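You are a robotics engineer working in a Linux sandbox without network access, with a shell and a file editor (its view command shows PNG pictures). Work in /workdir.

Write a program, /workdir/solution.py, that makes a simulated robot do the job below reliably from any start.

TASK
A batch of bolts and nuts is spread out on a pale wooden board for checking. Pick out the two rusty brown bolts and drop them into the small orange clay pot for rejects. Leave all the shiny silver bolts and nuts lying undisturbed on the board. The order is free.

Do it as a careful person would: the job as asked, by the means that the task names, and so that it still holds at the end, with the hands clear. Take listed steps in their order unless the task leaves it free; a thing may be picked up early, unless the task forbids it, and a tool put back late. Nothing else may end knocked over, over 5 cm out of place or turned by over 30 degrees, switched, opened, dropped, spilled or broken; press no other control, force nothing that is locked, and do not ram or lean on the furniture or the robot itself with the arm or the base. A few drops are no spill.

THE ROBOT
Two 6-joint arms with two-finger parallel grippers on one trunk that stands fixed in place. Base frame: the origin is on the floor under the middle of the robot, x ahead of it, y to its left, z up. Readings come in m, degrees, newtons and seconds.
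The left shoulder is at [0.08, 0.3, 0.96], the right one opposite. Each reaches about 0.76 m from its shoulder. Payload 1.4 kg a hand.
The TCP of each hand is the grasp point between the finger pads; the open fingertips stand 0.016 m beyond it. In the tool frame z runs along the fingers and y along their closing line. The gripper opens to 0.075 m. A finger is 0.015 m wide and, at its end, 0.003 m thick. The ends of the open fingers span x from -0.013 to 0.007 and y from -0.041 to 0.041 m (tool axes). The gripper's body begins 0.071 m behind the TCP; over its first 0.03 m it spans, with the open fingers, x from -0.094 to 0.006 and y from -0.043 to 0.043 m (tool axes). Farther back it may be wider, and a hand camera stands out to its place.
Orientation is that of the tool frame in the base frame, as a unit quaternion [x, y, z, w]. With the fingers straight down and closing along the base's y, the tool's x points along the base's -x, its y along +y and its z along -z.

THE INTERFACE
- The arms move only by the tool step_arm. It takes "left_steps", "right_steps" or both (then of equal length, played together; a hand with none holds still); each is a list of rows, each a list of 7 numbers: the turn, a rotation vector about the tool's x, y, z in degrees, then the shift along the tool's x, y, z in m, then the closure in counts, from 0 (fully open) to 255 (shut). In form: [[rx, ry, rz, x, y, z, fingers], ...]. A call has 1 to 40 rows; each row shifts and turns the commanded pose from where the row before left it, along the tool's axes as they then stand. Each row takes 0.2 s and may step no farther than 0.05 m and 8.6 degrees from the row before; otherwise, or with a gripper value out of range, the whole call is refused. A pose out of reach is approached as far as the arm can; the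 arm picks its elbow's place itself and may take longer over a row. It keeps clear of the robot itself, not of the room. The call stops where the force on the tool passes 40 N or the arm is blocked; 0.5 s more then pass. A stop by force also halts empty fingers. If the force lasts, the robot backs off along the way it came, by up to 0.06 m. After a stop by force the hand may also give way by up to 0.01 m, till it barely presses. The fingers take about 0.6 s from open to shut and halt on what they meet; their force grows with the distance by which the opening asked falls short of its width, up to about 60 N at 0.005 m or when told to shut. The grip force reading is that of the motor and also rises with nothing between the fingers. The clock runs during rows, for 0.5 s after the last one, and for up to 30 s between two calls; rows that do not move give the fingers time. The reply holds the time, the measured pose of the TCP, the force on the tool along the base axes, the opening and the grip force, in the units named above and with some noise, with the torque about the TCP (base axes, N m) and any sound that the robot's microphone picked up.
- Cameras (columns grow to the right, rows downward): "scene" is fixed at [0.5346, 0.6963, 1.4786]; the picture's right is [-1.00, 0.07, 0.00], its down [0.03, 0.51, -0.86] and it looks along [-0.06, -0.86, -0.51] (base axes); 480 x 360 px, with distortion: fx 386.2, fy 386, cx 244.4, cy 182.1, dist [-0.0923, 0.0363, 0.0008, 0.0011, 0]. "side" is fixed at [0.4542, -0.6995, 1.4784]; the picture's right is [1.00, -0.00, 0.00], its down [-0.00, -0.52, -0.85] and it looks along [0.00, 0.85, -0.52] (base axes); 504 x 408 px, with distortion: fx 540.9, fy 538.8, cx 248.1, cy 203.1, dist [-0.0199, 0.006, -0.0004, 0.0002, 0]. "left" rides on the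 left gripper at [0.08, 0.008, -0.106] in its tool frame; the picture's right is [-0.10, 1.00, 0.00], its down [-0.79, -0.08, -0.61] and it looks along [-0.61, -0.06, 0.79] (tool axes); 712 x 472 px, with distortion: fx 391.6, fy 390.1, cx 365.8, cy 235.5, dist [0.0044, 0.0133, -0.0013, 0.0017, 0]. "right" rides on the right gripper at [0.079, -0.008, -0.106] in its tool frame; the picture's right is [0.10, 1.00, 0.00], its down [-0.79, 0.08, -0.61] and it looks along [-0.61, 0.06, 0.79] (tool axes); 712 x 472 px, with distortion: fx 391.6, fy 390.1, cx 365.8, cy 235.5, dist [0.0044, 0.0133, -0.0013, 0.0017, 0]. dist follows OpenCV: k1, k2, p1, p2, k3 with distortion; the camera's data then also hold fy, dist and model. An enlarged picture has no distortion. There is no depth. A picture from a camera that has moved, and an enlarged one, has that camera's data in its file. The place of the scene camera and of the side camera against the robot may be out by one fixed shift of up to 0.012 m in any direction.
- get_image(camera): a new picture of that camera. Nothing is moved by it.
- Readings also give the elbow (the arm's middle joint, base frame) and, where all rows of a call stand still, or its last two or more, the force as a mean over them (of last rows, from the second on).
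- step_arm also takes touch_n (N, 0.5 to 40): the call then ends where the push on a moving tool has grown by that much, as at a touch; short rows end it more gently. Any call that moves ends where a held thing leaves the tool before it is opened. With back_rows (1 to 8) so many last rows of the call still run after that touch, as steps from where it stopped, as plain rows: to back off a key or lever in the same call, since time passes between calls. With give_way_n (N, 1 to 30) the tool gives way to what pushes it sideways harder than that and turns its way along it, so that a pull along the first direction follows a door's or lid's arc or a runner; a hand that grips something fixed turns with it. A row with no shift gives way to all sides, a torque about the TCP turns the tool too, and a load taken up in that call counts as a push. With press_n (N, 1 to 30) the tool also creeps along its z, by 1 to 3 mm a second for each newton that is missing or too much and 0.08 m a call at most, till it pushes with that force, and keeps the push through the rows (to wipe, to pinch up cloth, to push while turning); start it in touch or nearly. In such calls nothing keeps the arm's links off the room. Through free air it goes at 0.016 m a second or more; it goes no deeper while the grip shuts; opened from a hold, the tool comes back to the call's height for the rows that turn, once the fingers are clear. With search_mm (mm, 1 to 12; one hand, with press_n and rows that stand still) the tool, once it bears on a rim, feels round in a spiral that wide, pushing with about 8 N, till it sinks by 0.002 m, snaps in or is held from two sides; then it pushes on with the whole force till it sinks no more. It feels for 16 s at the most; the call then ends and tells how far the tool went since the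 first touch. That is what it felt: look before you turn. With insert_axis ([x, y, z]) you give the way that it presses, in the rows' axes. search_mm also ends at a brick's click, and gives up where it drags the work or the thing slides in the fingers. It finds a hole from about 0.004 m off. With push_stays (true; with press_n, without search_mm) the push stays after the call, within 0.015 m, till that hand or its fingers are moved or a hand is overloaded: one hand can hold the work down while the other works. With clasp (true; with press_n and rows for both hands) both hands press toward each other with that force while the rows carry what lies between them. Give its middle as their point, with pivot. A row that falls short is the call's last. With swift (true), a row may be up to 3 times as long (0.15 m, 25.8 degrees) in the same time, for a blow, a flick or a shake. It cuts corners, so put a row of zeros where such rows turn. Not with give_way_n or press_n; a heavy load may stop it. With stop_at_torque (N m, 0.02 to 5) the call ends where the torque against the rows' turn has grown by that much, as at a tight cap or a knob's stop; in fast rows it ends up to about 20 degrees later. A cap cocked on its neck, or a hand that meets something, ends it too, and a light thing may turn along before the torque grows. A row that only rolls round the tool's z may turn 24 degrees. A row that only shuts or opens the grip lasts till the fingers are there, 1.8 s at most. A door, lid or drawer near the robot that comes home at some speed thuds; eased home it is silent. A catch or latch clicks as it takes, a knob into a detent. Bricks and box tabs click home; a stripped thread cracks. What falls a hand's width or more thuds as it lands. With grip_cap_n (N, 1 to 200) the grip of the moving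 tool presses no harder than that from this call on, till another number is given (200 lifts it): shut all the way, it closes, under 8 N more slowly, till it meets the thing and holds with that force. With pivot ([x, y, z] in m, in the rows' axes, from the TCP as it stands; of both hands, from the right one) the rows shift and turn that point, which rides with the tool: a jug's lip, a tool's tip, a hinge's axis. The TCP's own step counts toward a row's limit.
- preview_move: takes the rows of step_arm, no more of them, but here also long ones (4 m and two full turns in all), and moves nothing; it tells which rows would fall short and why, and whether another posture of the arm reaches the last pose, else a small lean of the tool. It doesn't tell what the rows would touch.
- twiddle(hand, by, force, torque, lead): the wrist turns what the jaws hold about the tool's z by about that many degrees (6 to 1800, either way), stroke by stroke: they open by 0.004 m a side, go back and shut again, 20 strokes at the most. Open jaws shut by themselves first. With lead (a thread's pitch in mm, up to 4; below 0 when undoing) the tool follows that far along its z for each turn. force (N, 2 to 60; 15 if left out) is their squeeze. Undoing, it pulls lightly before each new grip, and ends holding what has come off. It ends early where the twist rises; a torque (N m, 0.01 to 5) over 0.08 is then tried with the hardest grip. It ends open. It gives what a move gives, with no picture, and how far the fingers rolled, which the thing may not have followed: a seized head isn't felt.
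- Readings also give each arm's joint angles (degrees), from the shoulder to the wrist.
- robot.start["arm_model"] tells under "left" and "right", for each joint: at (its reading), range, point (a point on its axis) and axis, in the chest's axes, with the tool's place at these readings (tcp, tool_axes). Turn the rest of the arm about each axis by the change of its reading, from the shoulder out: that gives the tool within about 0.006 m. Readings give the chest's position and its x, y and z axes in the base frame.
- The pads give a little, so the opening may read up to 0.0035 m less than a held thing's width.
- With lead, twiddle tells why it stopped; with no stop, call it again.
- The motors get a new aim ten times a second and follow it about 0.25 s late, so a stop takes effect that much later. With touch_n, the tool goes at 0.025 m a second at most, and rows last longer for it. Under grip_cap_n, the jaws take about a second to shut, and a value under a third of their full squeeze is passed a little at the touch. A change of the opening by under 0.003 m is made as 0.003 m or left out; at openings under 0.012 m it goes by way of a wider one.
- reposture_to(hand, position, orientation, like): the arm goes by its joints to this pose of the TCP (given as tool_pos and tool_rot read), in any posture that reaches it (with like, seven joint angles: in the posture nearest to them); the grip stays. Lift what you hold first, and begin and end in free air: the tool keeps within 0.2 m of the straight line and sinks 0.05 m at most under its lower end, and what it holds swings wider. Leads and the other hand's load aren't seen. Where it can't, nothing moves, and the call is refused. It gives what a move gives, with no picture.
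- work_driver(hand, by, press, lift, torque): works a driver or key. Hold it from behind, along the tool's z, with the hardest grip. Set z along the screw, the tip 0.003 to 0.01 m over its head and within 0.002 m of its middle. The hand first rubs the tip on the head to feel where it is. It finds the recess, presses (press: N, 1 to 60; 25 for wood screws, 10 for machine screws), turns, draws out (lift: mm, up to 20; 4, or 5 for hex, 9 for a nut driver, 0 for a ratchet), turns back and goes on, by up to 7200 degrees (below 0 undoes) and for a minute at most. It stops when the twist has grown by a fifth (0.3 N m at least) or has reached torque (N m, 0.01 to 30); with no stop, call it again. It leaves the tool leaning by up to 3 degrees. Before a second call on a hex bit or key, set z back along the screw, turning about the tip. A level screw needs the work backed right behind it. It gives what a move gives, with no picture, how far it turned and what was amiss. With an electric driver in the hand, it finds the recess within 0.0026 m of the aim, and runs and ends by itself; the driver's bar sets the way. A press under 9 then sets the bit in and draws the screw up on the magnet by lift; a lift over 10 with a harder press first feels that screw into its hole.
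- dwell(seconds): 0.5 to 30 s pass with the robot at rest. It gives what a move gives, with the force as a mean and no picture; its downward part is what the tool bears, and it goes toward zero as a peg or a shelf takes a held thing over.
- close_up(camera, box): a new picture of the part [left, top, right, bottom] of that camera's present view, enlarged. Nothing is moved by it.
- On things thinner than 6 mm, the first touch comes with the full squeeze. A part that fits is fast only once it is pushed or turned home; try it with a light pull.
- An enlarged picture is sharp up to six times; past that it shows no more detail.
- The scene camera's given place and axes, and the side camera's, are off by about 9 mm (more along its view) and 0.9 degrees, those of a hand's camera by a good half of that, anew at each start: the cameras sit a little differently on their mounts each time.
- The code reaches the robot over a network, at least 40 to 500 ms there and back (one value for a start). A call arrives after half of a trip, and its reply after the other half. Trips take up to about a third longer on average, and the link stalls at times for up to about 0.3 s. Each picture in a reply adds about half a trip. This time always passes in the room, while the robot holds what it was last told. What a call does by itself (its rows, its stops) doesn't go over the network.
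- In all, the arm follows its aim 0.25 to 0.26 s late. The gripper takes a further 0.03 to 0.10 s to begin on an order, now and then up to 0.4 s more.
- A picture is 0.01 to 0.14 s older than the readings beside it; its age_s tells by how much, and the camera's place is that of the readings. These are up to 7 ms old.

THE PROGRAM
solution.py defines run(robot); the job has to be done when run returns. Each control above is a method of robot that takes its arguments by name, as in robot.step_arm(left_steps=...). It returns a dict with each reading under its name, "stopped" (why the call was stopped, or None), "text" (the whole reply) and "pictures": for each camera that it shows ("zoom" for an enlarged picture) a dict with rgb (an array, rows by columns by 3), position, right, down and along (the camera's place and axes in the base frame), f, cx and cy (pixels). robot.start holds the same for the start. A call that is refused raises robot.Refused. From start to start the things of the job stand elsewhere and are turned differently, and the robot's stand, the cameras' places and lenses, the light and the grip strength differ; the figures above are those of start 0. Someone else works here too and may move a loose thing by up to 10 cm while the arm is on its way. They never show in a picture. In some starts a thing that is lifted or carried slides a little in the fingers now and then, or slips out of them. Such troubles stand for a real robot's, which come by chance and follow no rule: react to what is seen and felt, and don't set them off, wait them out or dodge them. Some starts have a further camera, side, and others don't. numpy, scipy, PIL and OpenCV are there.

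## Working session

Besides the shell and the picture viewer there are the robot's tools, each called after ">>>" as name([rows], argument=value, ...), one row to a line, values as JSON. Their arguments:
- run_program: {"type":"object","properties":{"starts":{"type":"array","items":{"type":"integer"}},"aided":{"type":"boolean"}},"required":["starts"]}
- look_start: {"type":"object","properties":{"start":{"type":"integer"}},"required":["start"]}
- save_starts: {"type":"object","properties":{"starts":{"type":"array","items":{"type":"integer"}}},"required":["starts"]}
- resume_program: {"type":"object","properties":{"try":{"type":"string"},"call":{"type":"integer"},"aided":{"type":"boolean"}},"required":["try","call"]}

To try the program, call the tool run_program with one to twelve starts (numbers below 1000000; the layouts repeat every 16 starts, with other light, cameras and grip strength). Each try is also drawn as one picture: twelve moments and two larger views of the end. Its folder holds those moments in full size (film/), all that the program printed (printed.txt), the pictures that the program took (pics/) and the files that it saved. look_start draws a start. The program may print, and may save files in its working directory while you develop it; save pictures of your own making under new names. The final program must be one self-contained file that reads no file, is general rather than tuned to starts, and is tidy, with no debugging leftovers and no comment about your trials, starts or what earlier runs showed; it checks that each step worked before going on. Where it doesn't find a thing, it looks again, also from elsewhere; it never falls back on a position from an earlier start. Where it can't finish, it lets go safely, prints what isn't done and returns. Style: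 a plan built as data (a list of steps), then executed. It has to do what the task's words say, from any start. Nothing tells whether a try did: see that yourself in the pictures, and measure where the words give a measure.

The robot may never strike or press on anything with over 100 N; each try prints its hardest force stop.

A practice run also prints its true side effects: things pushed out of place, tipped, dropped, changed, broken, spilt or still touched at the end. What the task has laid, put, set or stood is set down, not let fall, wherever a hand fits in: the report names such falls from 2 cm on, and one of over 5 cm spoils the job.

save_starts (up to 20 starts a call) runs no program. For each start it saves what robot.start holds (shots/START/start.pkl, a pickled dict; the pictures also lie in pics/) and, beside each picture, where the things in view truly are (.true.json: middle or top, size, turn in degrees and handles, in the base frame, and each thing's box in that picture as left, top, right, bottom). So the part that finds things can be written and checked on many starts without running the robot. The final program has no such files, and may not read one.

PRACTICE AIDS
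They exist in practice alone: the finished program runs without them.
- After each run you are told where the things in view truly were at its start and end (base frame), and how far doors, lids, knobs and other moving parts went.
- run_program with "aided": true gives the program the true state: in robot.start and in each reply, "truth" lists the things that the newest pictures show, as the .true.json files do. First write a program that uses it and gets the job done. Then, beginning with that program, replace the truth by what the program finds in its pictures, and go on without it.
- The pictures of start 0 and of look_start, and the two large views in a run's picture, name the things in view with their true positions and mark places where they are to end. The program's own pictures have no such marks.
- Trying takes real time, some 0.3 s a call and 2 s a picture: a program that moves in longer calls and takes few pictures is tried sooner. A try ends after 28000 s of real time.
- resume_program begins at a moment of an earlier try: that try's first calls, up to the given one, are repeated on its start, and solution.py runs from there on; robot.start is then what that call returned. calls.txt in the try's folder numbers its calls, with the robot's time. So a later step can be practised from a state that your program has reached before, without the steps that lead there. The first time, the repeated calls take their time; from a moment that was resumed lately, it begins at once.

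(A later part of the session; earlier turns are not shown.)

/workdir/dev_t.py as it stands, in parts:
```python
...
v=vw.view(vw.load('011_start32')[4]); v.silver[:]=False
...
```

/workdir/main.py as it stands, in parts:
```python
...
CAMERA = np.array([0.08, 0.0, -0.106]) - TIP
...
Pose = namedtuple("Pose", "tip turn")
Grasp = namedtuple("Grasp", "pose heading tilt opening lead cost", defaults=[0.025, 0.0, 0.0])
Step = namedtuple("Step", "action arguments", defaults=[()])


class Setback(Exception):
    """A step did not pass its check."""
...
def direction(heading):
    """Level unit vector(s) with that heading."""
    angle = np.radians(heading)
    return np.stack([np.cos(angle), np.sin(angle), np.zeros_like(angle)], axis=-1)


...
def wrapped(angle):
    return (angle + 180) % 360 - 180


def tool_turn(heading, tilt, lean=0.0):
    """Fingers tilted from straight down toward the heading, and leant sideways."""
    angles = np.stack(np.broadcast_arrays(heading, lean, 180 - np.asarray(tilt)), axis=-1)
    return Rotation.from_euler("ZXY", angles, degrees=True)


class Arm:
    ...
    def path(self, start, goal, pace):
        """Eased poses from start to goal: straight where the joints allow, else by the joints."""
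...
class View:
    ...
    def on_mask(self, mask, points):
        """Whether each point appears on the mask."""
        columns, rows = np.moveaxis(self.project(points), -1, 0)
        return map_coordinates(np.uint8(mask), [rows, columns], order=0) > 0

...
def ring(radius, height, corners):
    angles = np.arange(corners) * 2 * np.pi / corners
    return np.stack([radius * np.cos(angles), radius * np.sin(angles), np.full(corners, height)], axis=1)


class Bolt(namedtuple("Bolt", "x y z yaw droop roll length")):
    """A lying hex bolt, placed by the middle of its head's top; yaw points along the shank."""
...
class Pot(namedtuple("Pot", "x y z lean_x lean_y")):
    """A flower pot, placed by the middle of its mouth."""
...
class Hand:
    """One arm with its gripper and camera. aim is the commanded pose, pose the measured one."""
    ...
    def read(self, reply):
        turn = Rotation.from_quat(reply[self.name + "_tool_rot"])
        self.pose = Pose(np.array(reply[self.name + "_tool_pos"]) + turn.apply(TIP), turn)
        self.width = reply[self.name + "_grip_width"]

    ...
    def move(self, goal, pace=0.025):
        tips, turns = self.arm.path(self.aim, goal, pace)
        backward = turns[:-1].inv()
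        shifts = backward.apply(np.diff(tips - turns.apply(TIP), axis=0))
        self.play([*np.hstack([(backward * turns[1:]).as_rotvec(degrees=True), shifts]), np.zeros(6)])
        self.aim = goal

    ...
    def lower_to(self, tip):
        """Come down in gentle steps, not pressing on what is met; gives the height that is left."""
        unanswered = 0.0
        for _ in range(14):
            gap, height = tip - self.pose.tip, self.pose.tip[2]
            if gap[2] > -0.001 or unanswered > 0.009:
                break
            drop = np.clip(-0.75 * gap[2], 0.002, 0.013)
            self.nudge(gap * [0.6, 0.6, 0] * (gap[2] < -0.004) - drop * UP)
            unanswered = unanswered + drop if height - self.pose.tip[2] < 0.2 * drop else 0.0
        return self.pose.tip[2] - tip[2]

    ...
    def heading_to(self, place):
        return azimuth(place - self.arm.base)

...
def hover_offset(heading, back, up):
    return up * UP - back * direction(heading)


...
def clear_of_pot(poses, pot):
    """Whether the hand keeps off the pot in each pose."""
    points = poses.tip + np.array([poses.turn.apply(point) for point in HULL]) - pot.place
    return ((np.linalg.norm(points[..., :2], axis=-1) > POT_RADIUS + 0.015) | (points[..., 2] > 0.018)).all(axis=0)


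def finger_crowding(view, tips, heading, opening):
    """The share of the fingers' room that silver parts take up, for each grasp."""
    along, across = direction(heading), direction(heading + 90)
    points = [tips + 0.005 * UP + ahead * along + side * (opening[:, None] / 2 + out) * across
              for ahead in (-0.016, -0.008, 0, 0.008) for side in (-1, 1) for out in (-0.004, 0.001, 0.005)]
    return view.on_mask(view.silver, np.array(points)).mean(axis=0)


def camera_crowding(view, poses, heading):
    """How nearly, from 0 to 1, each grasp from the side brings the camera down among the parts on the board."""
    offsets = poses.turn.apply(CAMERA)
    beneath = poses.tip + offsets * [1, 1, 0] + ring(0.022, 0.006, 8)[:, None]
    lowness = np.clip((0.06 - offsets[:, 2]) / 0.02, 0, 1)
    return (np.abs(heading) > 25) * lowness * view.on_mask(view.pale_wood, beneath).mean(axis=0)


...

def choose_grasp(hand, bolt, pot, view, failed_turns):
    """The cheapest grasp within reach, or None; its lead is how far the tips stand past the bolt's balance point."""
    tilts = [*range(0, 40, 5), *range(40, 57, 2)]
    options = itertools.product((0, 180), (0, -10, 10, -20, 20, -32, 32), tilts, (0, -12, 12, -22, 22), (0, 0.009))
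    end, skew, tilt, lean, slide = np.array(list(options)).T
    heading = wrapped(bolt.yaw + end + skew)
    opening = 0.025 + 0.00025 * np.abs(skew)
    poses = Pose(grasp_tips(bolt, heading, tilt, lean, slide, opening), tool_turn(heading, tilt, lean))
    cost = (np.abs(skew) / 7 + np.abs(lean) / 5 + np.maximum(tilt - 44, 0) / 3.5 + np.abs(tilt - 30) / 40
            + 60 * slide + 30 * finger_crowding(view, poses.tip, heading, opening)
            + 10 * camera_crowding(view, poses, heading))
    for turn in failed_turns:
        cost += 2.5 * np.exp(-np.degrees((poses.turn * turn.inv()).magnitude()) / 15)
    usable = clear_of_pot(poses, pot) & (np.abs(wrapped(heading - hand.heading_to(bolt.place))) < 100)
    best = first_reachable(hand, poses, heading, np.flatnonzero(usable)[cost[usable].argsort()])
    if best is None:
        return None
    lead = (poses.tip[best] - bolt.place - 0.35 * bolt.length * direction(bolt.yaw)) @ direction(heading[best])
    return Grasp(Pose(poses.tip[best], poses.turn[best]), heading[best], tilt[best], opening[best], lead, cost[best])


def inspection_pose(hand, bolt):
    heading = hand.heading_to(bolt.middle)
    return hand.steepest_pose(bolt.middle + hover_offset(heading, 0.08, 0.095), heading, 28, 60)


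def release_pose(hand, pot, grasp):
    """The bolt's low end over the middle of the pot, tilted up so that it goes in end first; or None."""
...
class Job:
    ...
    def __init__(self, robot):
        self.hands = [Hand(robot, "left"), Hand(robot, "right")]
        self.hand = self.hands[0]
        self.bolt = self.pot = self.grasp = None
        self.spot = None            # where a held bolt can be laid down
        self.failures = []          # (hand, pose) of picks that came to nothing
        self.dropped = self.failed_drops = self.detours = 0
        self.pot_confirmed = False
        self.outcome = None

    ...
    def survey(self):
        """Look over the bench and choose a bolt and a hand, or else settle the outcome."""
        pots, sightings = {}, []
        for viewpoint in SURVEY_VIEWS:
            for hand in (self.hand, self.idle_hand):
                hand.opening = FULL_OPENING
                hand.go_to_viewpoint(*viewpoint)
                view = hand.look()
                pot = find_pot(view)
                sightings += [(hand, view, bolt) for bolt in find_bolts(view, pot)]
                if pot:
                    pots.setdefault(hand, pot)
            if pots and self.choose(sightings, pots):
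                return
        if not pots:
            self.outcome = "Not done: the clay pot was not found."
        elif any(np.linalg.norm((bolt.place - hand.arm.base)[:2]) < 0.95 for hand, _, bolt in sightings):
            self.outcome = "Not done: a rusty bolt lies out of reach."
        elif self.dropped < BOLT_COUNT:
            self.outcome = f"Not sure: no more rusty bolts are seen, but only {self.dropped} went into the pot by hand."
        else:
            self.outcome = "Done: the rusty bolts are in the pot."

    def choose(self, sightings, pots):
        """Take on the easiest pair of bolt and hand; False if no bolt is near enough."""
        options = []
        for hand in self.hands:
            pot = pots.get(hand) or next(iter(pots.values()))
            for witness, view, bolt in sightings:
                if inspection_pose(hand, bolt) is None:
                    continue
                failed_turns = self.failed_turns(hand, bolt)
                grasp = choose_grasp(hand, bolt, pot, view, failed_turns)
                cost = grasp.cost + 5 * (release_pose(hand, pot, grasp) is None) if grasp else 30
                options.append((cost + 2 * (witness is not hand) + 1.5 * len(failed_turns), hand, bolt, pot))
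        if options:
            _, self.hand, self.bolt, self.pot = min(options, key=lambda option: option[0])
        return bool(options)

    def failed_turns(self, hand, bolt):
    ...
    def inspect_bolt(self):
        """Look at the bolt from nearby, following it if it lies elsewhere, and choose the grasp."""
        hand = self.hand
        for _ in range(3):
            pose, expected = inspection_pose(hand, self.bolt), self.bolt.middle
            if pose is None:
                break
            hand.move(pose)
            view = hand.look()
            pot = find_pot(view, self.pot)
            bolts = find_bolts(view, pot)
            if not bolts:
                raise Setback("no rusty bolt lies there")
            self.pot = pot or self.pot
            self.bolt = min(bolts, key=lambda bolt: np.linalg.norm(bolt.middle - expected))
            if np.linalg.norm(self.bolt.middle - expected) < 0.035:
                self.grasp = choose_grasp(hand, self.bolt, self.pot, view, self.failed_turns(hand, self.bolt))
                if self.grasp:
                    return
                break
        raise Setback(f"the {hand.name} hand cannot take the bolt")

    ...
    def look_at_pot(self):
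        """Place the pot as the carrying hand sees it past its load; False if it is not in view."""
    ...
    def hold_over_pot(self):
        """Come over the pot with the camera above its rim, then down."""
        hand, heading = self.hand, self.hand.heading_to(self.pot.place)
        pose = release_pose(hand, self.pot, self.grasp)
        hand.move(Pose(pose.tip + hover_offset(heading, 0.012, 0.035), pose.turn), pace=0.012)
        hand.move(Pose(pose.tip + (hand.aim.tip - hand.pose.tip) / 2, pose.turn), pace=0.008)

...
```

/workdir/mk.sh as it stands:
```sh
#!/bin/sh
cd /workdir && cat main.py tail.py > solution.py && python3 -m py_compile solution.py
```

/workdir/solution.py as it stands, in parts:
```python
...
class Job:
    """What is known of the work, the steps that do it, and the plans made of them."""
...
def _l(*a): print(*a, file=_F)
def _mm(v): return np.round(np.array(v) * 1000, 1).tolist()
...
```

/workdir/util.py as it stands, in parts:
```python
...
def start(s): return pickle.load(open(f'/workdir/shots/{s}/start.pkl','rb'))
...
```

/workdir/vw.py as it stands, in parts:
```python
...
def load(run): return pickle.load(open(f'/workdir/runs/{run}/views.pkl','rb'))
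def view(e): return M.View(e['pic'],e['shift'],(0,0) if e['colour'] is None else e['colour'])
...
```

View /tmp/m1.png

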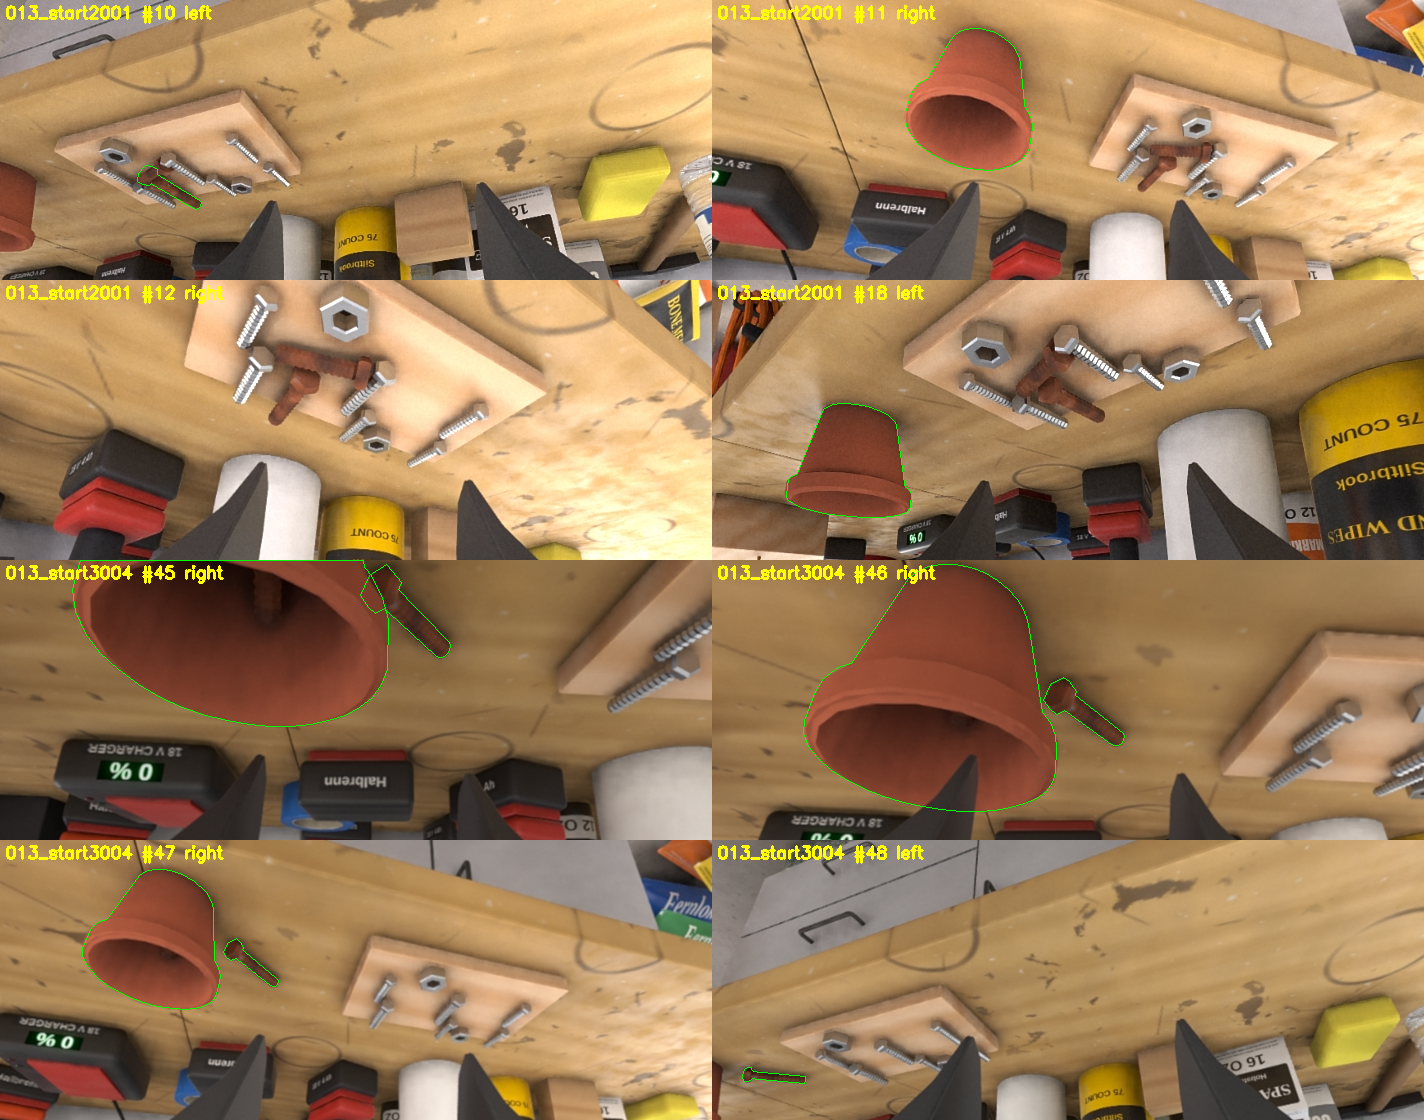

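```bash
cd /workdir && cp main.py main_013.py && cat dev_t.py && cat > dev_u.py <<'EOF'
# for each inspected pick: what lies around the bolt, what lies beneath the camera at the chosen grasp
import re,sys,glob,os,numpy as np, vw, main as M
for d in sorted(glob.glob('runs/01[0-3]_start*')):
    run=os.path.basename(d)
    if not os.path.exists(d+'/views.pkl'): continue
    V=vw.load(run); L=open(d+'/log.txt').read().split('\n'); step=None; n=0
    for l in L:
        if l.startswith('STEP'): step=l.split()[1]
        m=re.match(r'\s+look #(\d+)',l)
        if m: i=int(m[1])
        m=re.match(r'\s+choose_grasp \w+ Grasp\[(.*?)\] heading=(\S+) tilt=(\S+)',l)
        if m and step=='inspect_bolt':
            n+=1
            if n>4: break
            tip=np.array(eval(m[1]))/1000; h,t=float(m[2]),float(m[3]); v=vw.view(V[i])
            bs=[M.Bolt(*x) for k,x in V[i]['found'] if k=='Bolt']; b=min(bs,key=lambda b:np.linalg.norm(b.middle-tip))
            off=M.tool_turn(h,t).apply(M.CAMERA)
            ben=tip+off*[1,1,0]+M.ring(0.022,0.006,8)
            ar=b.middle+M.ring(0.02,0,24)
            print(f"{run:18s} #{i:2d} z{tip[2]*1e3:4.0f} h{h:5.0f} t{t:3.0f} camh{off[2]*1e3:4.0f} | beneath pale {v.on_mask(v.pale_wood,ben).mean():.2f} silver {v.on_mask(v.silver,ben).mean():.2f} inpic {v.on_mask(np.ones_like(v.red),ben).mean():.2f} | around pale {v.on_mask(v.pale_wood,ar).mean():.2f} bench {v.on_mask(v.bare_bench,ar).mean():.2f}")
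EOF
python3 dev_u.py
```

```text
import sys,time; sys.path.insert(0,'/workdir')
import main as M, numpy as np, util, vw
class R: pass
r=R(); r.start=util.start(0); H=[M.Hand(r,n) for n in('left','right')]
v=vw.view(vw.load('011_start32')[4]); v.silver[:]=False
pot=M.Pot(0.6,-0.9,.962,0,0)
print('yaw      '+' '.join('%9d'%y for y in range(-180,180,30)))
for x in(0.54,0.60,0.66,0.70):
  for y in(0.0,0.12,0.25):
    row=[]
    for yaw in range(-180,180,30):
        p=np.array([x,y,0.89])-0.03*M.direction(yaw); b=M.Bolt(*p,yaw,5,0,0.06)
        gs=[(g.cost,g) for g in (M.choose_grasp(h,b,pot,v) for h in H) if g]
        if not gs: row.append('        -'); continue
        g=min(gs,key=lambda t:t[0])[1]; lean=g.pose.turn.as_euler('ZXY',degrees=True)[1]
        sk=abs(M.wrapped(g.heading-yaw)); sk=min(sk,180-sk)
        row.append('%2d/%2d/%2d '%(g.tilt,round(sk),round(abs(lean))))
    print(x,'%.2f'%y,' '.join(row))
010_start10        # 6 z 888 h   -1 t 30 camh  69 | beneath pale 0.00 silver 0.00 inpic 0.00 | around pale 0.71 bench 0.08
010_start10        #15 z 890 h   -1 t 30 camh  69 | beneath pale 0.00 silver 0.00 inpic 0.00 | around pale 0.50 bench 0.25
010_start14        # 6 z 898 h    3 t 54 camh  12 | beneath pale 0.00 silver 0.00 inpic 0.00 | around pale 0.38 bench 0.04
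010_start14        #14 z 900 h    2 t 40 camh  46 | beneath pale 0.00 silver 0.00 inpic 0.00 | around pale 0.62 bench 0.00
010_start14        #24 z 879 h  -27 t 30 camh  69 | beneath pale 0.12 silver 0.50 inpic 0.62 | around pale 0.04 bench 0.62
010_start15        # 6 z 909 h   -4 t 35 camh  57 | beneath pale 0.00 silver 0.00 inpic 0.00 | around pale 0.75 bench 0.04
010_start15        #14 z 882 h   -3 t 40 camh  46 | beneath pale 0.00 silver 0.00 inpic 0.00 | around pale 0.04 bench 0.62
010_start15        #22 z 917 h   -4 t 42 camh  41 | beneath pale 0.00 silver 0.00 inpic 0.00 | around pale 0.46 bench 0.25
010_start15        #30 z 886 h    2 t 42 camh  41 | beneath pale 0.00 silver 0.12 inpic 0.12 | around pale 0.00 bench 0.62
010_start19        # 6 z 894 h   -2 t 40 camh  46 | beneath pale 0.00 silver 0.00 inpic 0.00 | around pale 0.71 bench 0.04
010_start19        #14 z 896 h   -1 t 54 camh  12 | beneath pale 0.00 silver 0.00 inpic 0.00 | around pale 0.42 bench 0.21
010_start5         # 6 z 887 h   -1 t 44 camh  36 | beneath pale 0.00 silver 0.00 inpic 0.00 | around pale 0.67 bench 0.04
010_start5         #14 z 889 h  -10 t 54 camh  12 | beneath pale 0.00 silver 0.00 inpic 0.00 | around pale 0.38 bench 0.25
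010_start9         # 6 z 902 h    1 t 40 camh  46 | beneath pale 0.00 silver 0.00 inpic 0.00 | around pale 0.75 bench 0.04
010_start9         #14 z 908 h    2 t 44 camh  36 | beneath pale 0.00 silver 0.00 inpic 0.00 | around pale 0.62 bench 0.25
011_start21        # 6 z 888 h   -0 t 44 camh  36 | beneath pale 0.00 silver 0.00 inpic 0.00 | around pale 0.67 bench 0.04
011_start21        #15 z 895 h  -24 t 48 camh  27 | beneath pale 0.00 silver 0.25 inpic 0.25 | around pale 0.00 bench 0.67
011_start21        #24 z 890 h  -10 t 54 camh  12 | beneath pale 0.00 silver 0.00 inpic 0.00 | around pale 0.33 bench 0.21
011_start27        # 6 z 903 h    3 t 35 camh  57 | beneath pale 0.00 silver 0.00 inpic 0.00 | around pale 0.67 bench 0.21
011_start27        #14 z 898 h    4 t 40 camh  46 | beneath pale 0.00 silver 0.00 inpic 0.00 | around pale 0.67 bench 0.00
011_start29        # 8 z 894 h   -3 t 40 camh  46 | beneath pale 0.00 silver 0.00 inpic 0.25 | around pale 0.62 bench 0.12
011_start29        #18 z 893 h   -3 t 42 camh  41 | beneath pale 0.00 silver 0.00 inpic 0.25 | around pale 0.58 bench 0.04
011_start30        # 6 z 899 h    3 t 54 camh  12 | beneath pale 0.00 silver 0.00 inpic 0.12 | around pale 0.33 bench 0.08
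011_start30        #14 z 905 h    3 t 50 camh  22 | beneath pale 0.50 silver 0.12 inpic 0.62 | around pale 0.46 bench 0.00
011_start32        # 6 z 899 h   -3 t 35 camh  57 | beneath pale 0.00 silver 0.00 inpic 0.00 | around pale 0.75 bench 0.00
011_start32        #14 z 902 h   -3 t 44 camh  36 | beneath pale 0.00 silver 0.00 inpic 0.00 | around pale 0.50 bench 0.21
011_start33        # 6 z 898 h   -0 t 48 camh  27 | beneath pale 0.00 silver 0.00 inpic 0.25 | around pale 0.54 bench 0.00
011_start33        #16 z 882 h  -40 t 30 camh  69 | beneath pale 0.00 silver 0.62 inpic 0.75 | around pale 0.00 bench 0.54
011_start33        #24 z 903 h   -0 t 46 camh  32 | beneath pale 0.00 silver 0.00 inpic 0.00 | around pale 0.54 bench 0.12
011_start38        # 6 z 888 h   -1 t 35 camh  57 | beneath pale 0.00 silver 0.00 inpic 0.00 | around pale 0.75 bench 0.04
011_start38        #14 z 890 h    0 t 42 camh  41 | beneath pale 0.00 silver 0.00 inpic 0.00 | around pale 0.50 bench 0.33
011_start40        # 9 z 894 h   -1 t 46 camh  32 | beneath pale 0.00 silver 0.12 inpic 0.38 | around pale 0.42 bench 0.04
011_start40        #20 z 899 h   -1 t 48 camh  27 | beneath pale 0.00 silver 0.62 inpic 0.62 | around pale 0.46 bench 0.00
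012_start100002    # 8 z 898 h   -4 t 40 camh  46 | beneath pale 0.00 silver 0.00 inpic 0.00 | around pale 0.67 bench 0.08
012_start100002    #14 z 898 h   -3 t 44 camh  36 | beneath pale 0.00 silver 0.00 inpic 0.00 | around pale 0.62 bench 0.00
012_start100002    #24 z 887 h   24 t 20 camh  89 | beneath pale 0.00 silver 0.00 inpic 0.38 | around pale 0.00 bench 0.58
012_start100002    #32 z 882 h  -17 t 35 camh  57 | beneath pale 0.00 silver 0.00 inpic 0.00 | around pale 0.00 bench 0.83
012_start200004    # 7 z 896 h   -2 t 42 camh  41 | beneath pale 0.00 silver 0.00 inpic 0.00 | around pale 0.58 bench 0.17
012_start200004    #13 z 880 h   55 t 40 camh  46 | beneath pale 0.00 silver 0.00 inpic 0.25 | around pale 0.04 bench 0.58
012_start200004    #21 z 897 h   -2 t 48 camh  27 | beneath pale 0.00 silver 0.00 inpic 0.00 | around pale 0.58 bench 0.00
012_start200004    #27 z 877 h  -27 t 30 camh  69 | beneath pale 0.00 silver 0.00 inpic 0.38 | around pale 0.04 bench 0.58
012_start300006    # 6 z 887 h   -1 t 35 camh  57 | beneath pale 0.00 silver 0.00 inpic 0.00 | around pale 0.75 bench 0.04
012_start300006    #12 z 871 h  -19 t 35 camh  57 | beneath pale 0.00 silver 0.00 inpic 0.00 | around pale 0.00 bench 0.75
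012_start300006    #20 z 888 h   -0 t 44 camh  36 | beneath pale 0.00 silver 0.00 inpic 0.00 | around pale 0.46 bench 0.29
012_start300006    #26 z 872 h   28 t 46 camh  32 | beneath pale 0.00 silver 0.00 inpic 0.00 | around pale 0.00 bench 0.71
012_start400007    # 6 z 889 h   -1 t 48 camh  27 | beneath pale 0.00 silver 0.00 inpic 0.00 | around pale 0.46 bench 0.08
012_start400007    #12 z 872 h    9 t 30 camh  69 | beneath pale 0.00 silver 0.00 inpic 0.00 | around pale 0.04 bench 0.75
012_start400007    #20 z 890 h   -1 t 50 camh  22 | beneath pale 0.00 silver 0.00 inpic 0.00 | around pale 0.58 bench 0.00
012_start400007    #26 z 884 h   34 t 35 camh  57 | beneath pale 0.00 silver 0.00 inpic 0.00 | around pale 0.46 bench 0.29
012_start500009    # 6 z 903 h    0 t 40 camh  46 | beneath pale 0.00 silver 0.00 inpic 0.00 | around pale 0.75 bench 0.04
012_start500009    #12 z 888 h   -8 t 35 camh  57 | beneath pale 0.00 silver 0.00 inpic 0.00 | around pale 0.00 bench 0.67
012_start500009    #20 z 908 h    1 t 44 camh  36 | beneath pale 0.00 silver 0.00 inpic 0.00 | around pale 0.67 bench 0.21
012_start500009    #26 z 888 h   -4 t 40 camh  46 | beneath pale 0.00 silver 0.00 inpic 0.00 | around pale 0.00 bench 0.67
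013_start1000      # 6 z 901 h   -4 t 30 camh  69 | beneath pale 0.00 silver 0.00 inpic 0.00 | around pale 0.67 bench 0.00
013_start1000      #12 z 907 h   -4 t 40 camh  46 | beneath pale 0.00 silver 0.00 inpic 0.00 | around pale 0.54 bench 0.21
013_start1000      #20 z 873 h  -21 t 44 camh  36 | beneath pale 0.00 silver 0.25 inpic 0.75 | around pale 0.00 bench 0.62
013_start1000      #26 z 873 h  -54 t 30 camh  69 | beneath pale 0.50 silver 0.00 inpic 1.00 | around pale 0.04 bench 0.62
013_start2001      # 6 z 899 h   -1 t 48 camh  27 | beneath pale 0.00 silver 0.00 inpic 0.00 | around pale 0.54 bench 0.00
013_start3004      # 6 z 896 h    1 t 52 camh  17 | beneath pale 0.00 silver 0.00 inpic 0.00 | around pale 0.54 bench 0.04
013_start3004      #12 z 896 h    0 t 56 camh   7 | beneath pale 0.00 silver 0.00 inpic 0.00 | around pale 0.46 bench 0.00
013_start4010      # 6 z 887 h   -1 t 30 camh  69 | beneath pale 0.00 silver 0.00 inpic 0.00 | around pale 0.71 bench 0.00
013_start4010      #12 z 891 h   -0 t 30 camh  69 | beneath pale 0.00 silver 0.00 inpic 0.00 | around pale 0.50 bench 0.25
013_start4010      #22 z 878 h   47 t 35 camh  57 | beneath pale 0.00 silver 0.00 inpic 1.00 | around pale 0.29 bench 0.04
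013_start4010      #27 z 878 h   48 t 44 camh  36 | beneath pale 0.00 silver 0.00 inpic 1.00 | around pale 0.29 bench 0.00
013_start5012      # 7 z 898 h   -2 t 42 camh  41 | beneath pale 0.00 silver 0.00 inpic 0.00 | around pale 0.62 bench 0.17
013_start5012      #13 z 897 h   -1 t 48 camh  27 | beneath pale 0.00 silver 0.00 inpic 0.00 | around pale 0.62 bench 0.00
013_start5012      #21 z 884 h   85 t 15 camh  99 | beneath pale 0.00 silver 0.00 inpic 1.00 | around pale 0.00 bench 0.50
013_start5012      #27 z 878 h  -43 t 46 camh  32 | beneath pale 0.00 silver 0.00 inpic 0.38 | around pale 0.00 bench 0.75
```

```bash
cd /workdir && cat > dev_u.py <<'EOF'
import re,sys,glob,os,numpy as np, vw, main as M
for d in sorted(glob.glob('runs/01[0-3]_start*')):
    run=os.path.basename(d)
    if not os.path.exists(d+'/views.pkl'): continue
    V=vw.load(run); L=open(d+'/log.txt').read().split('\n'); step=None; n=0; out=[]
    for l in L:
        if l.startswith('STEP'):
            step=l.split()[1]
            if step=='survey': S=[]
        m=re.match(r'\s+look #(\d+)',l)
        if m:
            i=int(m[1])
            if step=='survey': S.append(i)
        m=re.match(r'\s+choose_grasp \w+ Grasp\[(.*?)\] heading=(\S+) tilt=(\S+)',l)
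        if m and step=='inspect_bolt':
            tip=np.array(eval(m[1]))/1000; h,t=float(m[2]),float(m[3])
            bs=[M.Bolt(*x) for k,x in V[i]['found'] if k=='Bolt']; b=min(bs,key=lambda b:np.linalg.norm(b.middle-tip))
            off=M.tool_turn(h,t).apply(M.CAMERA); res=[]
            for j in S:
                ss=[M.Bolt(*x) for k,x in V[j].get('found',[]) if k=='Bolt']
                if not ss: continue
                s=min(ss,key=lambda s:np.linalg.norm(s.middle-b.middle))
                if np.linalg.norm(s.middle-b.middle)>0.055: continue
                v=vw.view(V[j]); ben=tip-b.middle+s.middle+off*[1,1,0]+M.ring(0.022,0.006,8)
                fl=v.on_mask(v.bare_bench,ben+[0,.2,0])|v.on_mask(v.bare_bench,ben-[0,.2,0])
                res.append("%d"%((v.on_mask(v.pale_wood|v.silver,ben)&fl).sum()))
            out.append(f"h{h:.0f}/c{off[2]*1e3:.0f}:"+",".join(res))
    print(run[:16].ljust(16),"  ".join(out))
EOF
python3 dev_u.py
```

```text
010_start10      h-1/c69:0  h-1/c69:1,0
010_start14      h3/c12:1,1  h2/c46:0,0  h-27/c69:0,0
010_start15      h-4/c57:0,0  h-3/c46:0,0  h-4/c41:3,0  h2/c41:0,0
010_start19      h-2/c46:0,4  h-1/c12:1,8
010_start5       h-1/c36:0  h-10/c12:1,3
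010_start9       h1/c46:0  h2/c36:1
011_start21      h-0/c36:0  h-24/c27:0,0  h-10/c12:3,0
011_start27      h3/c57:0,1  h4/c46:0,0
011_start29      h-3/c46:1,0,1,0  h-3/c41:2,0,0,2
011_start30      h3/c12:0,2  h3/c22:1,0
011_start32      h-3/c57:0,0  h-3/c36:0,2
011_start33      h-0/c27:0,4  h-40/c69:0  h-0/c32:0,0
011_start38      h-1/c57:1,0  h0/c41:0,2
011_start40      h-1/c32:0  h-1/c27:0
012_start100002  h-4/c46:1,0,1,0  h-3/c36:0,0  h24/c89:0,1  h-17/c57:0,0
012_start200004  h-2/c41:2,1  h55/c46:0,0  h-2/c27:3,0  h-27/c69:0
012_start300006  h-1/c57:1  h-19/c57:0,0  h-0/c36:0,3  h28/c32:0,0
012_start400007  h-1/c27:0,0  h9/c69:0,0  h-1/c22:1,0  h34/c57:0,0
012_start500009  h0/c46:1  h-8/c57:0,0  h1/c36:1,1  h-4/c46:0,0
013_start1000    h-4/c69:0  h-4/c46:0,0  h-21/c36:0,0  h-54/c69:0,0
013_start2001    h-1/c27:0,4
013_start3004    h1/c17:3,1  h0/c7:2,0
013_start4010    h-1/c69:0  h-0/c69:0,0  h47/c57:0,4  h48/c36:0,5  h48/c7:0,6  h58/c32:0,3  h-68/c41:8,5  h-51/c46:8,5  h-37/c7:7,4  h-59/c22:8,6  h-38/c32:8,5  h-38/c12:8,5  h-38/c12:8,4
013_start5012    h-2/c41:1,0  h-1/c27:0,0  h85/c99:0,0  h-43/c32:0
```

```bash
cd /workdir && python3 - <<'EOF'
s=open('main.py').read()
def rep(a,b):
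    global s
    assert s.count(a)==1,(s.count(a),a)
    s=s.replace(a,b)
rep('''Step = namedtuple("Step", "action arguments", defaults=[()])
''','''Sighting = namedtuple("Sighting", "hand view bolt")
Step = namedtuple("Step", "action arguments", defaults=[()])
''')
rep('''        unanswered = 0.0
        for _ in range(14):''','''        unanswered = np.clip(self.pose.tip[2] - self.aim.tip[2], -0.012, 0)    # slack in the joints
        for _ in range(14):''')
rep('''def camera_crowding(view, poses, heading):
    """How nearly, from 0 to 1, each grasp from the side brings the camera down among the parts on the board."""
    offsets = poses.turn.apply(CAMERA)
    beneath = poses.tip + offsets * [1, 1, 0] + ring(0.022, 0.006, 8)[:, None]
    lowness = np.clip((0.06 - offsets[:, 2]) / 0.02, 0, 1)
    return (np.abs(heading) > 25) * lowness * view.on_mask(view.pale_wood, beneath).mean(axis=0)
''','''def camera_crowding(sighting, bolt, poses):
    """How nearly, from 0 to 1, each grasp brings the camera down onto the board, as the wide view shows that."""
    view, offsets = sighting.view, poses.turn.apply(CAMERA)
    beneath = poses.tip - bolt.middle + sighting.bolt.middle + offsets * [1, 1, 0] + ring(0.022, 0.006, 8)[:, None]
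    over_bench = np.any([view.on_mask(view.bare_bench, beneath + [0, aside, 0]) for aside in (-0.2, 0.2)], axis=0)
    lowness = np.clip((0.06 - offsets[:, 2]) / 0.02, 0, 1)
    return lowness * (over_bench & view.on_mask(view.pale_wood | view.silver, beneath)).mean(axis=0)
''')
rep('''def choose_grasp(hand, bolt, pot, view, failed_turns):''','''def choose_grasp(hand, bolt, pot, view, sighting, failed_turns):''')
rep('''    cost = (np.abs(skew) / 7 + np.abs(lean) / 5 + np.maximum(tilt - 44, 0) / 3.5 + np.abs(tilt - 30) / 40
            + 60 * slide + 30 * finger_crowding(view, poses.tip, heading, opening)
            + 10 * camera_crowding(view, poses, heading))
''','''    off_board = view.on_mask(view.bare_bench, bolt.middle + ring(0.02, 0, 24)).mean() > 0.45
    camera_risk = (off_board | (np.abs(heading) > 25)) * camera_crowding(sighting, bolt, poses)
    cost = (np.abs(skew) / 7 + np.abs(lean) / 5 + np.maximum(tilt - 44, 0) / 3.5 + np.abs(tilt - 30) / 40
            + 60 * slide + 30 * finger_crowding(view, poses.tip, heading, opening) + 10 * camera_risk)
''')
rep('''    usable = clear_of_pot(poses, pot) & (np.abs(wrapped(heading - hand.heading_to(bolt.place))) < 100)
''','''    outward = np.abs(wrapped(heading - hand.heading_to(bolt.place))) < 100
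    usable = outward & clear_of_pot(poses, pot) & (camera_risk < 0.65)
''')
rep('''        self.bolt = self.pot = self.grasp = None
''','''        self.sighting = self.bolt = self.pot = self.grasp = None
''')
rep('''sightings += [(hand, view, bolt) for bolt''','''sightings += [Sighting(hand, view, bolt) for bolt''')
rep('''        """Take on the easiest pair of bolt and hand; False if no bolt is near enough."""
        options = []
        for hand in self.hands:
            pot = pots.get(hand) or next(iter(pots.values()))
            for witness, view, bolt in sightings:
                if inspection_pose(hand, bolt) is None:
                    continue
                failed_turns = self.failed_turns(hand, bolt)
                grasp = choose_grasp(hand, bolt, pot, view, failed_turns)
                cost = grasp.cost + 5 * (release_pose(hand, pot, grasp) is None) if grasp else 30
                options.append((cost + 2 * (witness is not hand) + 1.5 * len(failed_turns), hand, bolt, pot))
        if options:
            _, self.hand, self.bolt, self.pot = min(options, key=lambda option: option[0])
        return bool(options)
''','''        """Take on the easiest pair of bolt and hand, with a short carry if it can; False if none is near enough."""
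        options = []
        for hand, sighting in itertools.product(self.hands, sightings):
            bolt, pot = sighting.bolt, pots.get(hand) or next(iter(pots.values()))
            if inspection_pose(hand, bolt) is None:
                continue
            failed_turns = self.failed_turns(hand, bolt)
            grasp = choose_grasp(hand, bolt, pot, sighting.view, sighting, failed_turns)
            cost = grasp.cost + 5 * (release_pose(hand, pot, grasp) is None) if grasp else 30
            cost += 2 * (sighting.hand is not hand) + 1.5 * len(failed_turns) + 30 * abs(bolt.y - pot.y)
            options.append((cost, hand, sighting, pot))
        if options:
            _, self.hand, self.sighting, self.pot = min(options, key=lambda option: option[0])
            self.bolt = self.sighting.bolt
        return bool(options)
''')
rep('''                self.grasp = choose_grasp(hand, self.bolt, self.pot, view, self.failed_turns(hand, self.bolt))
''','''                failed_turns = self.failed_turns(hand, self.bolt)
                self.grasp = choose_grasp(hand, self.bolt, self.pot, view, self.sighting, failed_turns)
''')
rep('''        """Come over the pot with the camera above its rim, then down."""
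        hand, heading = self.hand, self.hand.heading_to(self.pot.place)
        pose = release_pose(hand, self.pot, self.grasp)
        hand.move(Pose(pose.tip + hover_offset(heading, 0.012, 0.035), pose.turn), pace=0.012)
''','''        """Come over the pot with the camera above its rim, and down if the pot has stayed in its place."""
        hand, place = self.hand, self.pot.place
        pose = release_pose(hand, self.pot, self.grasp)
        hand.move(Pose(pose.tip + hover_offset(hand.heading_to(place), 0.012, 0.035), pose.turn), pace=0.012)
        if self.look_at_pot() and np.linalg.norm((self.pot.place - place)[:2]) > 0.04:
            raise Setback("the pot has moved")
''')
open('main.py','w').write(s)
EOF
python3 -m py_compile main.py && echo ok
```

```text
ok
```

```bash
cd /workdir && python3 - <<'EOF'
s=open('main.py').read()
def rep(a,b):
    global s
    assert s.count(a)==1,(s.count(a),a)
    s=s.replace(a,b)
rep('''        """Take on the easiest pair of bolt and hand, with a short carry if it can; False if none is near enough."""
        options = []
        for hand, sighting in itertools.product(self.hands, sightings):
            bolt, pot = sighting.bolt, pots.get(hand) or next(iter(pots.values()))
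            if inspection_pose(hand, bolt) is None:
                continue
''','''        """Take on the easiest pair of bolt and hand, from the pot outward; False if no bolt is near enough."""
        any_pot, options = next(iter(pots.values())), []
        carries = [np.linalg.norm((sighting.bolt.place - any_pot.place)[:2]) for sighting in sightings]
        for hand, (sighting, carry) in itertools.product(self.hands, zip(sightings, carries)):
            bolt, pot = sighting.bolt, pots.get(hand, any_pot)
            if inspection_pose(hand, bolt) is None:
                continue
''')
rep('''+ 1.5 * len(failed_turns) + 30 * abs(bolt.y - pot.y)''','''+ 1.5 * len(failed_turns) + 8 * (carry > min(carries) + 0.05)''')
open('main.py','w').write(s)
EOF
cat > dev_t.py <<'EOF'
import sys,time; sys.path.insert(0,'/workdir')
import main as M, numpy as np, util, vw
class R: pass
r=R(); r.start=util.start(0); H=[M.Hand(r,n) for n in('left','right')]
v=vw.view(vw.load('011_start32')[4]); v.silver[:]=False; v.pale_wood[:]=False
pot=M.Pot(0.6,-0.25,.962,0,0)
print('yaw      '+' '.join('%9d'%y for y in range(-90,91,30)))
tot=n=0
for x in(0.54,0.60,0.66):
  for y in(-0.18,-0.16,-0.13,-0.10):
    row=[]
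    for yaw in range(-90,91,30):
        p=np.array([x,y,0.89])-0.03*M.direction(yaw); b=M.Bolt(*p,yaw,5,0,0.06)
        gs=[(g.cost,g) for g in (M.choose_grasp(h,b,pot,v,M.Sighting(h,v,b),[]) for h in H) if g]; tot+=1
        if not gs: row.append('        -'); continue
        n+=1
        g=min(gs,key=lambda t:t[0])[1]; lean=g.pose.turn.as_euler('ZXY',degrees=True)[1]
        sk=abs(M.wrapped(g.heading-yaw)); sk=min(sk,180-sk)
        row.append('%2d/%2d/%2d '%(g.tilt,round(sk),round(abs(lean))))
    print(x,'%.2f'%y,' '.join(row))
print(n,tot)
EOF
time python3 dev_t.py
```

```text
yaw            -90       -60       -30         0        30        60        90
0.54 -0.18 10/ 0/12  42/ 0/ 0  30/ 0/ 0  30/ 0/ 0  30/ 0/ 0  35/10/ 0   5/ 0/12 
0.54 -0.16 25/ 0/12  30/10/ 0  30/ 0/ 0  30/ 0/ 0  30/ 0/ 0  30/10/ 0  20/ 0/12 
0.54 -0.13 44/ 0/ 0  48/ 0/ 0  30/ 0/ 0  30/ 0/ 0  30/ 0/ 0  30/ 0/ 0  40/ 0/ 0 
0.54 -0.10 42/ 0/ 0  44/ 0/ 0  30/ 0/ 0  30/ 0/ 0  30/ 0/ 0  30/ 0/ 0  42/ 0/ 0 
0.6 -0.18 10/ 0/22  35/ 0/12  30/20/12          - 54/20/22  10/10/22  20/ 0/22 
0.6 -0.16 10/ 0/22  42/20/ 0  35/ 0/ 0  30/ 0/ 0  40/10/12  15/ 0/22  10/ 0/22 
0.6 -0.13 10/ 0/22  40/10/12  40/ 0/ 0  30/ 0/ 0  35/ 0/ 0  30/ 0/12  10/ 0/22 
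0.6 -0.10 40/32/ 0  30/ 0/22  46/ 0/ 0  35/ 0/ 0  35/ 0/ 0  40/ 0/ 0  40/32/ 0 
0.66 -0.18 52/32/22  48/ 0/22  52/10/12  50/10/22          -         - 46/32/22 
0.66 -0.16 46/32/22  44/10/22  46/10/ 0  46/20/ 0  40/20/22          - 52/32/22 
0.66 -0.13         - 44/10/22  44/ 0/12  42/ 0/ 0  44/ 0/ 0  44/32/ 0          -
0.66 -0.10         - 42/20/22  44/10/12  46/ 0/ 0  44/ 0/ 0  46/20/ 0          -
76 84
real	0m28.049s
user	0m27.778s
sys	0m0.369s
```

```bash
cd /workdir && cat > fault2.py <<'EOF'

# ======== development only: stale beliefs, as if a thing had been moved ========
_rng = [None]; _done = set()
def _off(lo, hi):
    if _rng[0] is None: _rng[0] = np.random.default_rng(int(_V[0]["pic"]["rgb"].sum()))
    return _rng[0].uniform(lo, hi) * direction(_rng[0].uniform(0, 360))
def _moved(t, o): return t._replace(x=t.x + o[0], y=t.y + o[1])
_ib = Job.inspect_bolt
def inspect_bolt(self):
    if self.dropped == 0 and "a" not in _done:
        _done.add("a"); o = _off(0.06, 0.1); _l("INJECT bolt after survey", _mm(o)); self.bolt = _moved(self.bolt, o)
        o = _off(0.06, 0.1); _l("INJECT pot after survey", _mm(o)); self.pot = _moved(self.pot, o)
    _ib(self)
    if self.dropped == 1 and "b" not in _done:
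        _done.add("b")
        for _ in range(50):
            o = _off(0.01, 0.08)
            if o[0] < 0.005: break
        _l("INJECT bolt after inspection", _mm(o)); self.bolt = _moved(self.bolt, o)
        self.grasp = self.grasp._replace(pose=Pose(self.grasp.pose.tip + o, self.grasp.pose.turn))
Job.inspect_bolt = inspect_bolt
_ap = Job.approach_pot
def approach_pot(self):
    if self.dropped == 1 and "c" not in _done:
        _done.add("c"); o = _off(0.07, 0.1); _l("INJECT pot before approach", _mm(o)); self.pot = _moved(self.pot, o)
    _ap(self)
    if self.dropped == 0 and "d" not in _done and release_pose(self.hand, self.pot, self.grasp):
        _done.add("d")
        for _ in range(50):
            o = _off(0.02, 0.1); p = _moved(self.pot, o)
            if release_pose(self.hand, p, self.grasp): break
        _l("INJECT pot after approach", _mm(o)); self.pot = p
Job.approach_pot = approach_pot
EOF
./mk.sh && cat fault2.py >> solution.py && python3 -m py_compile solution.py && echo built
```

```text
built
```

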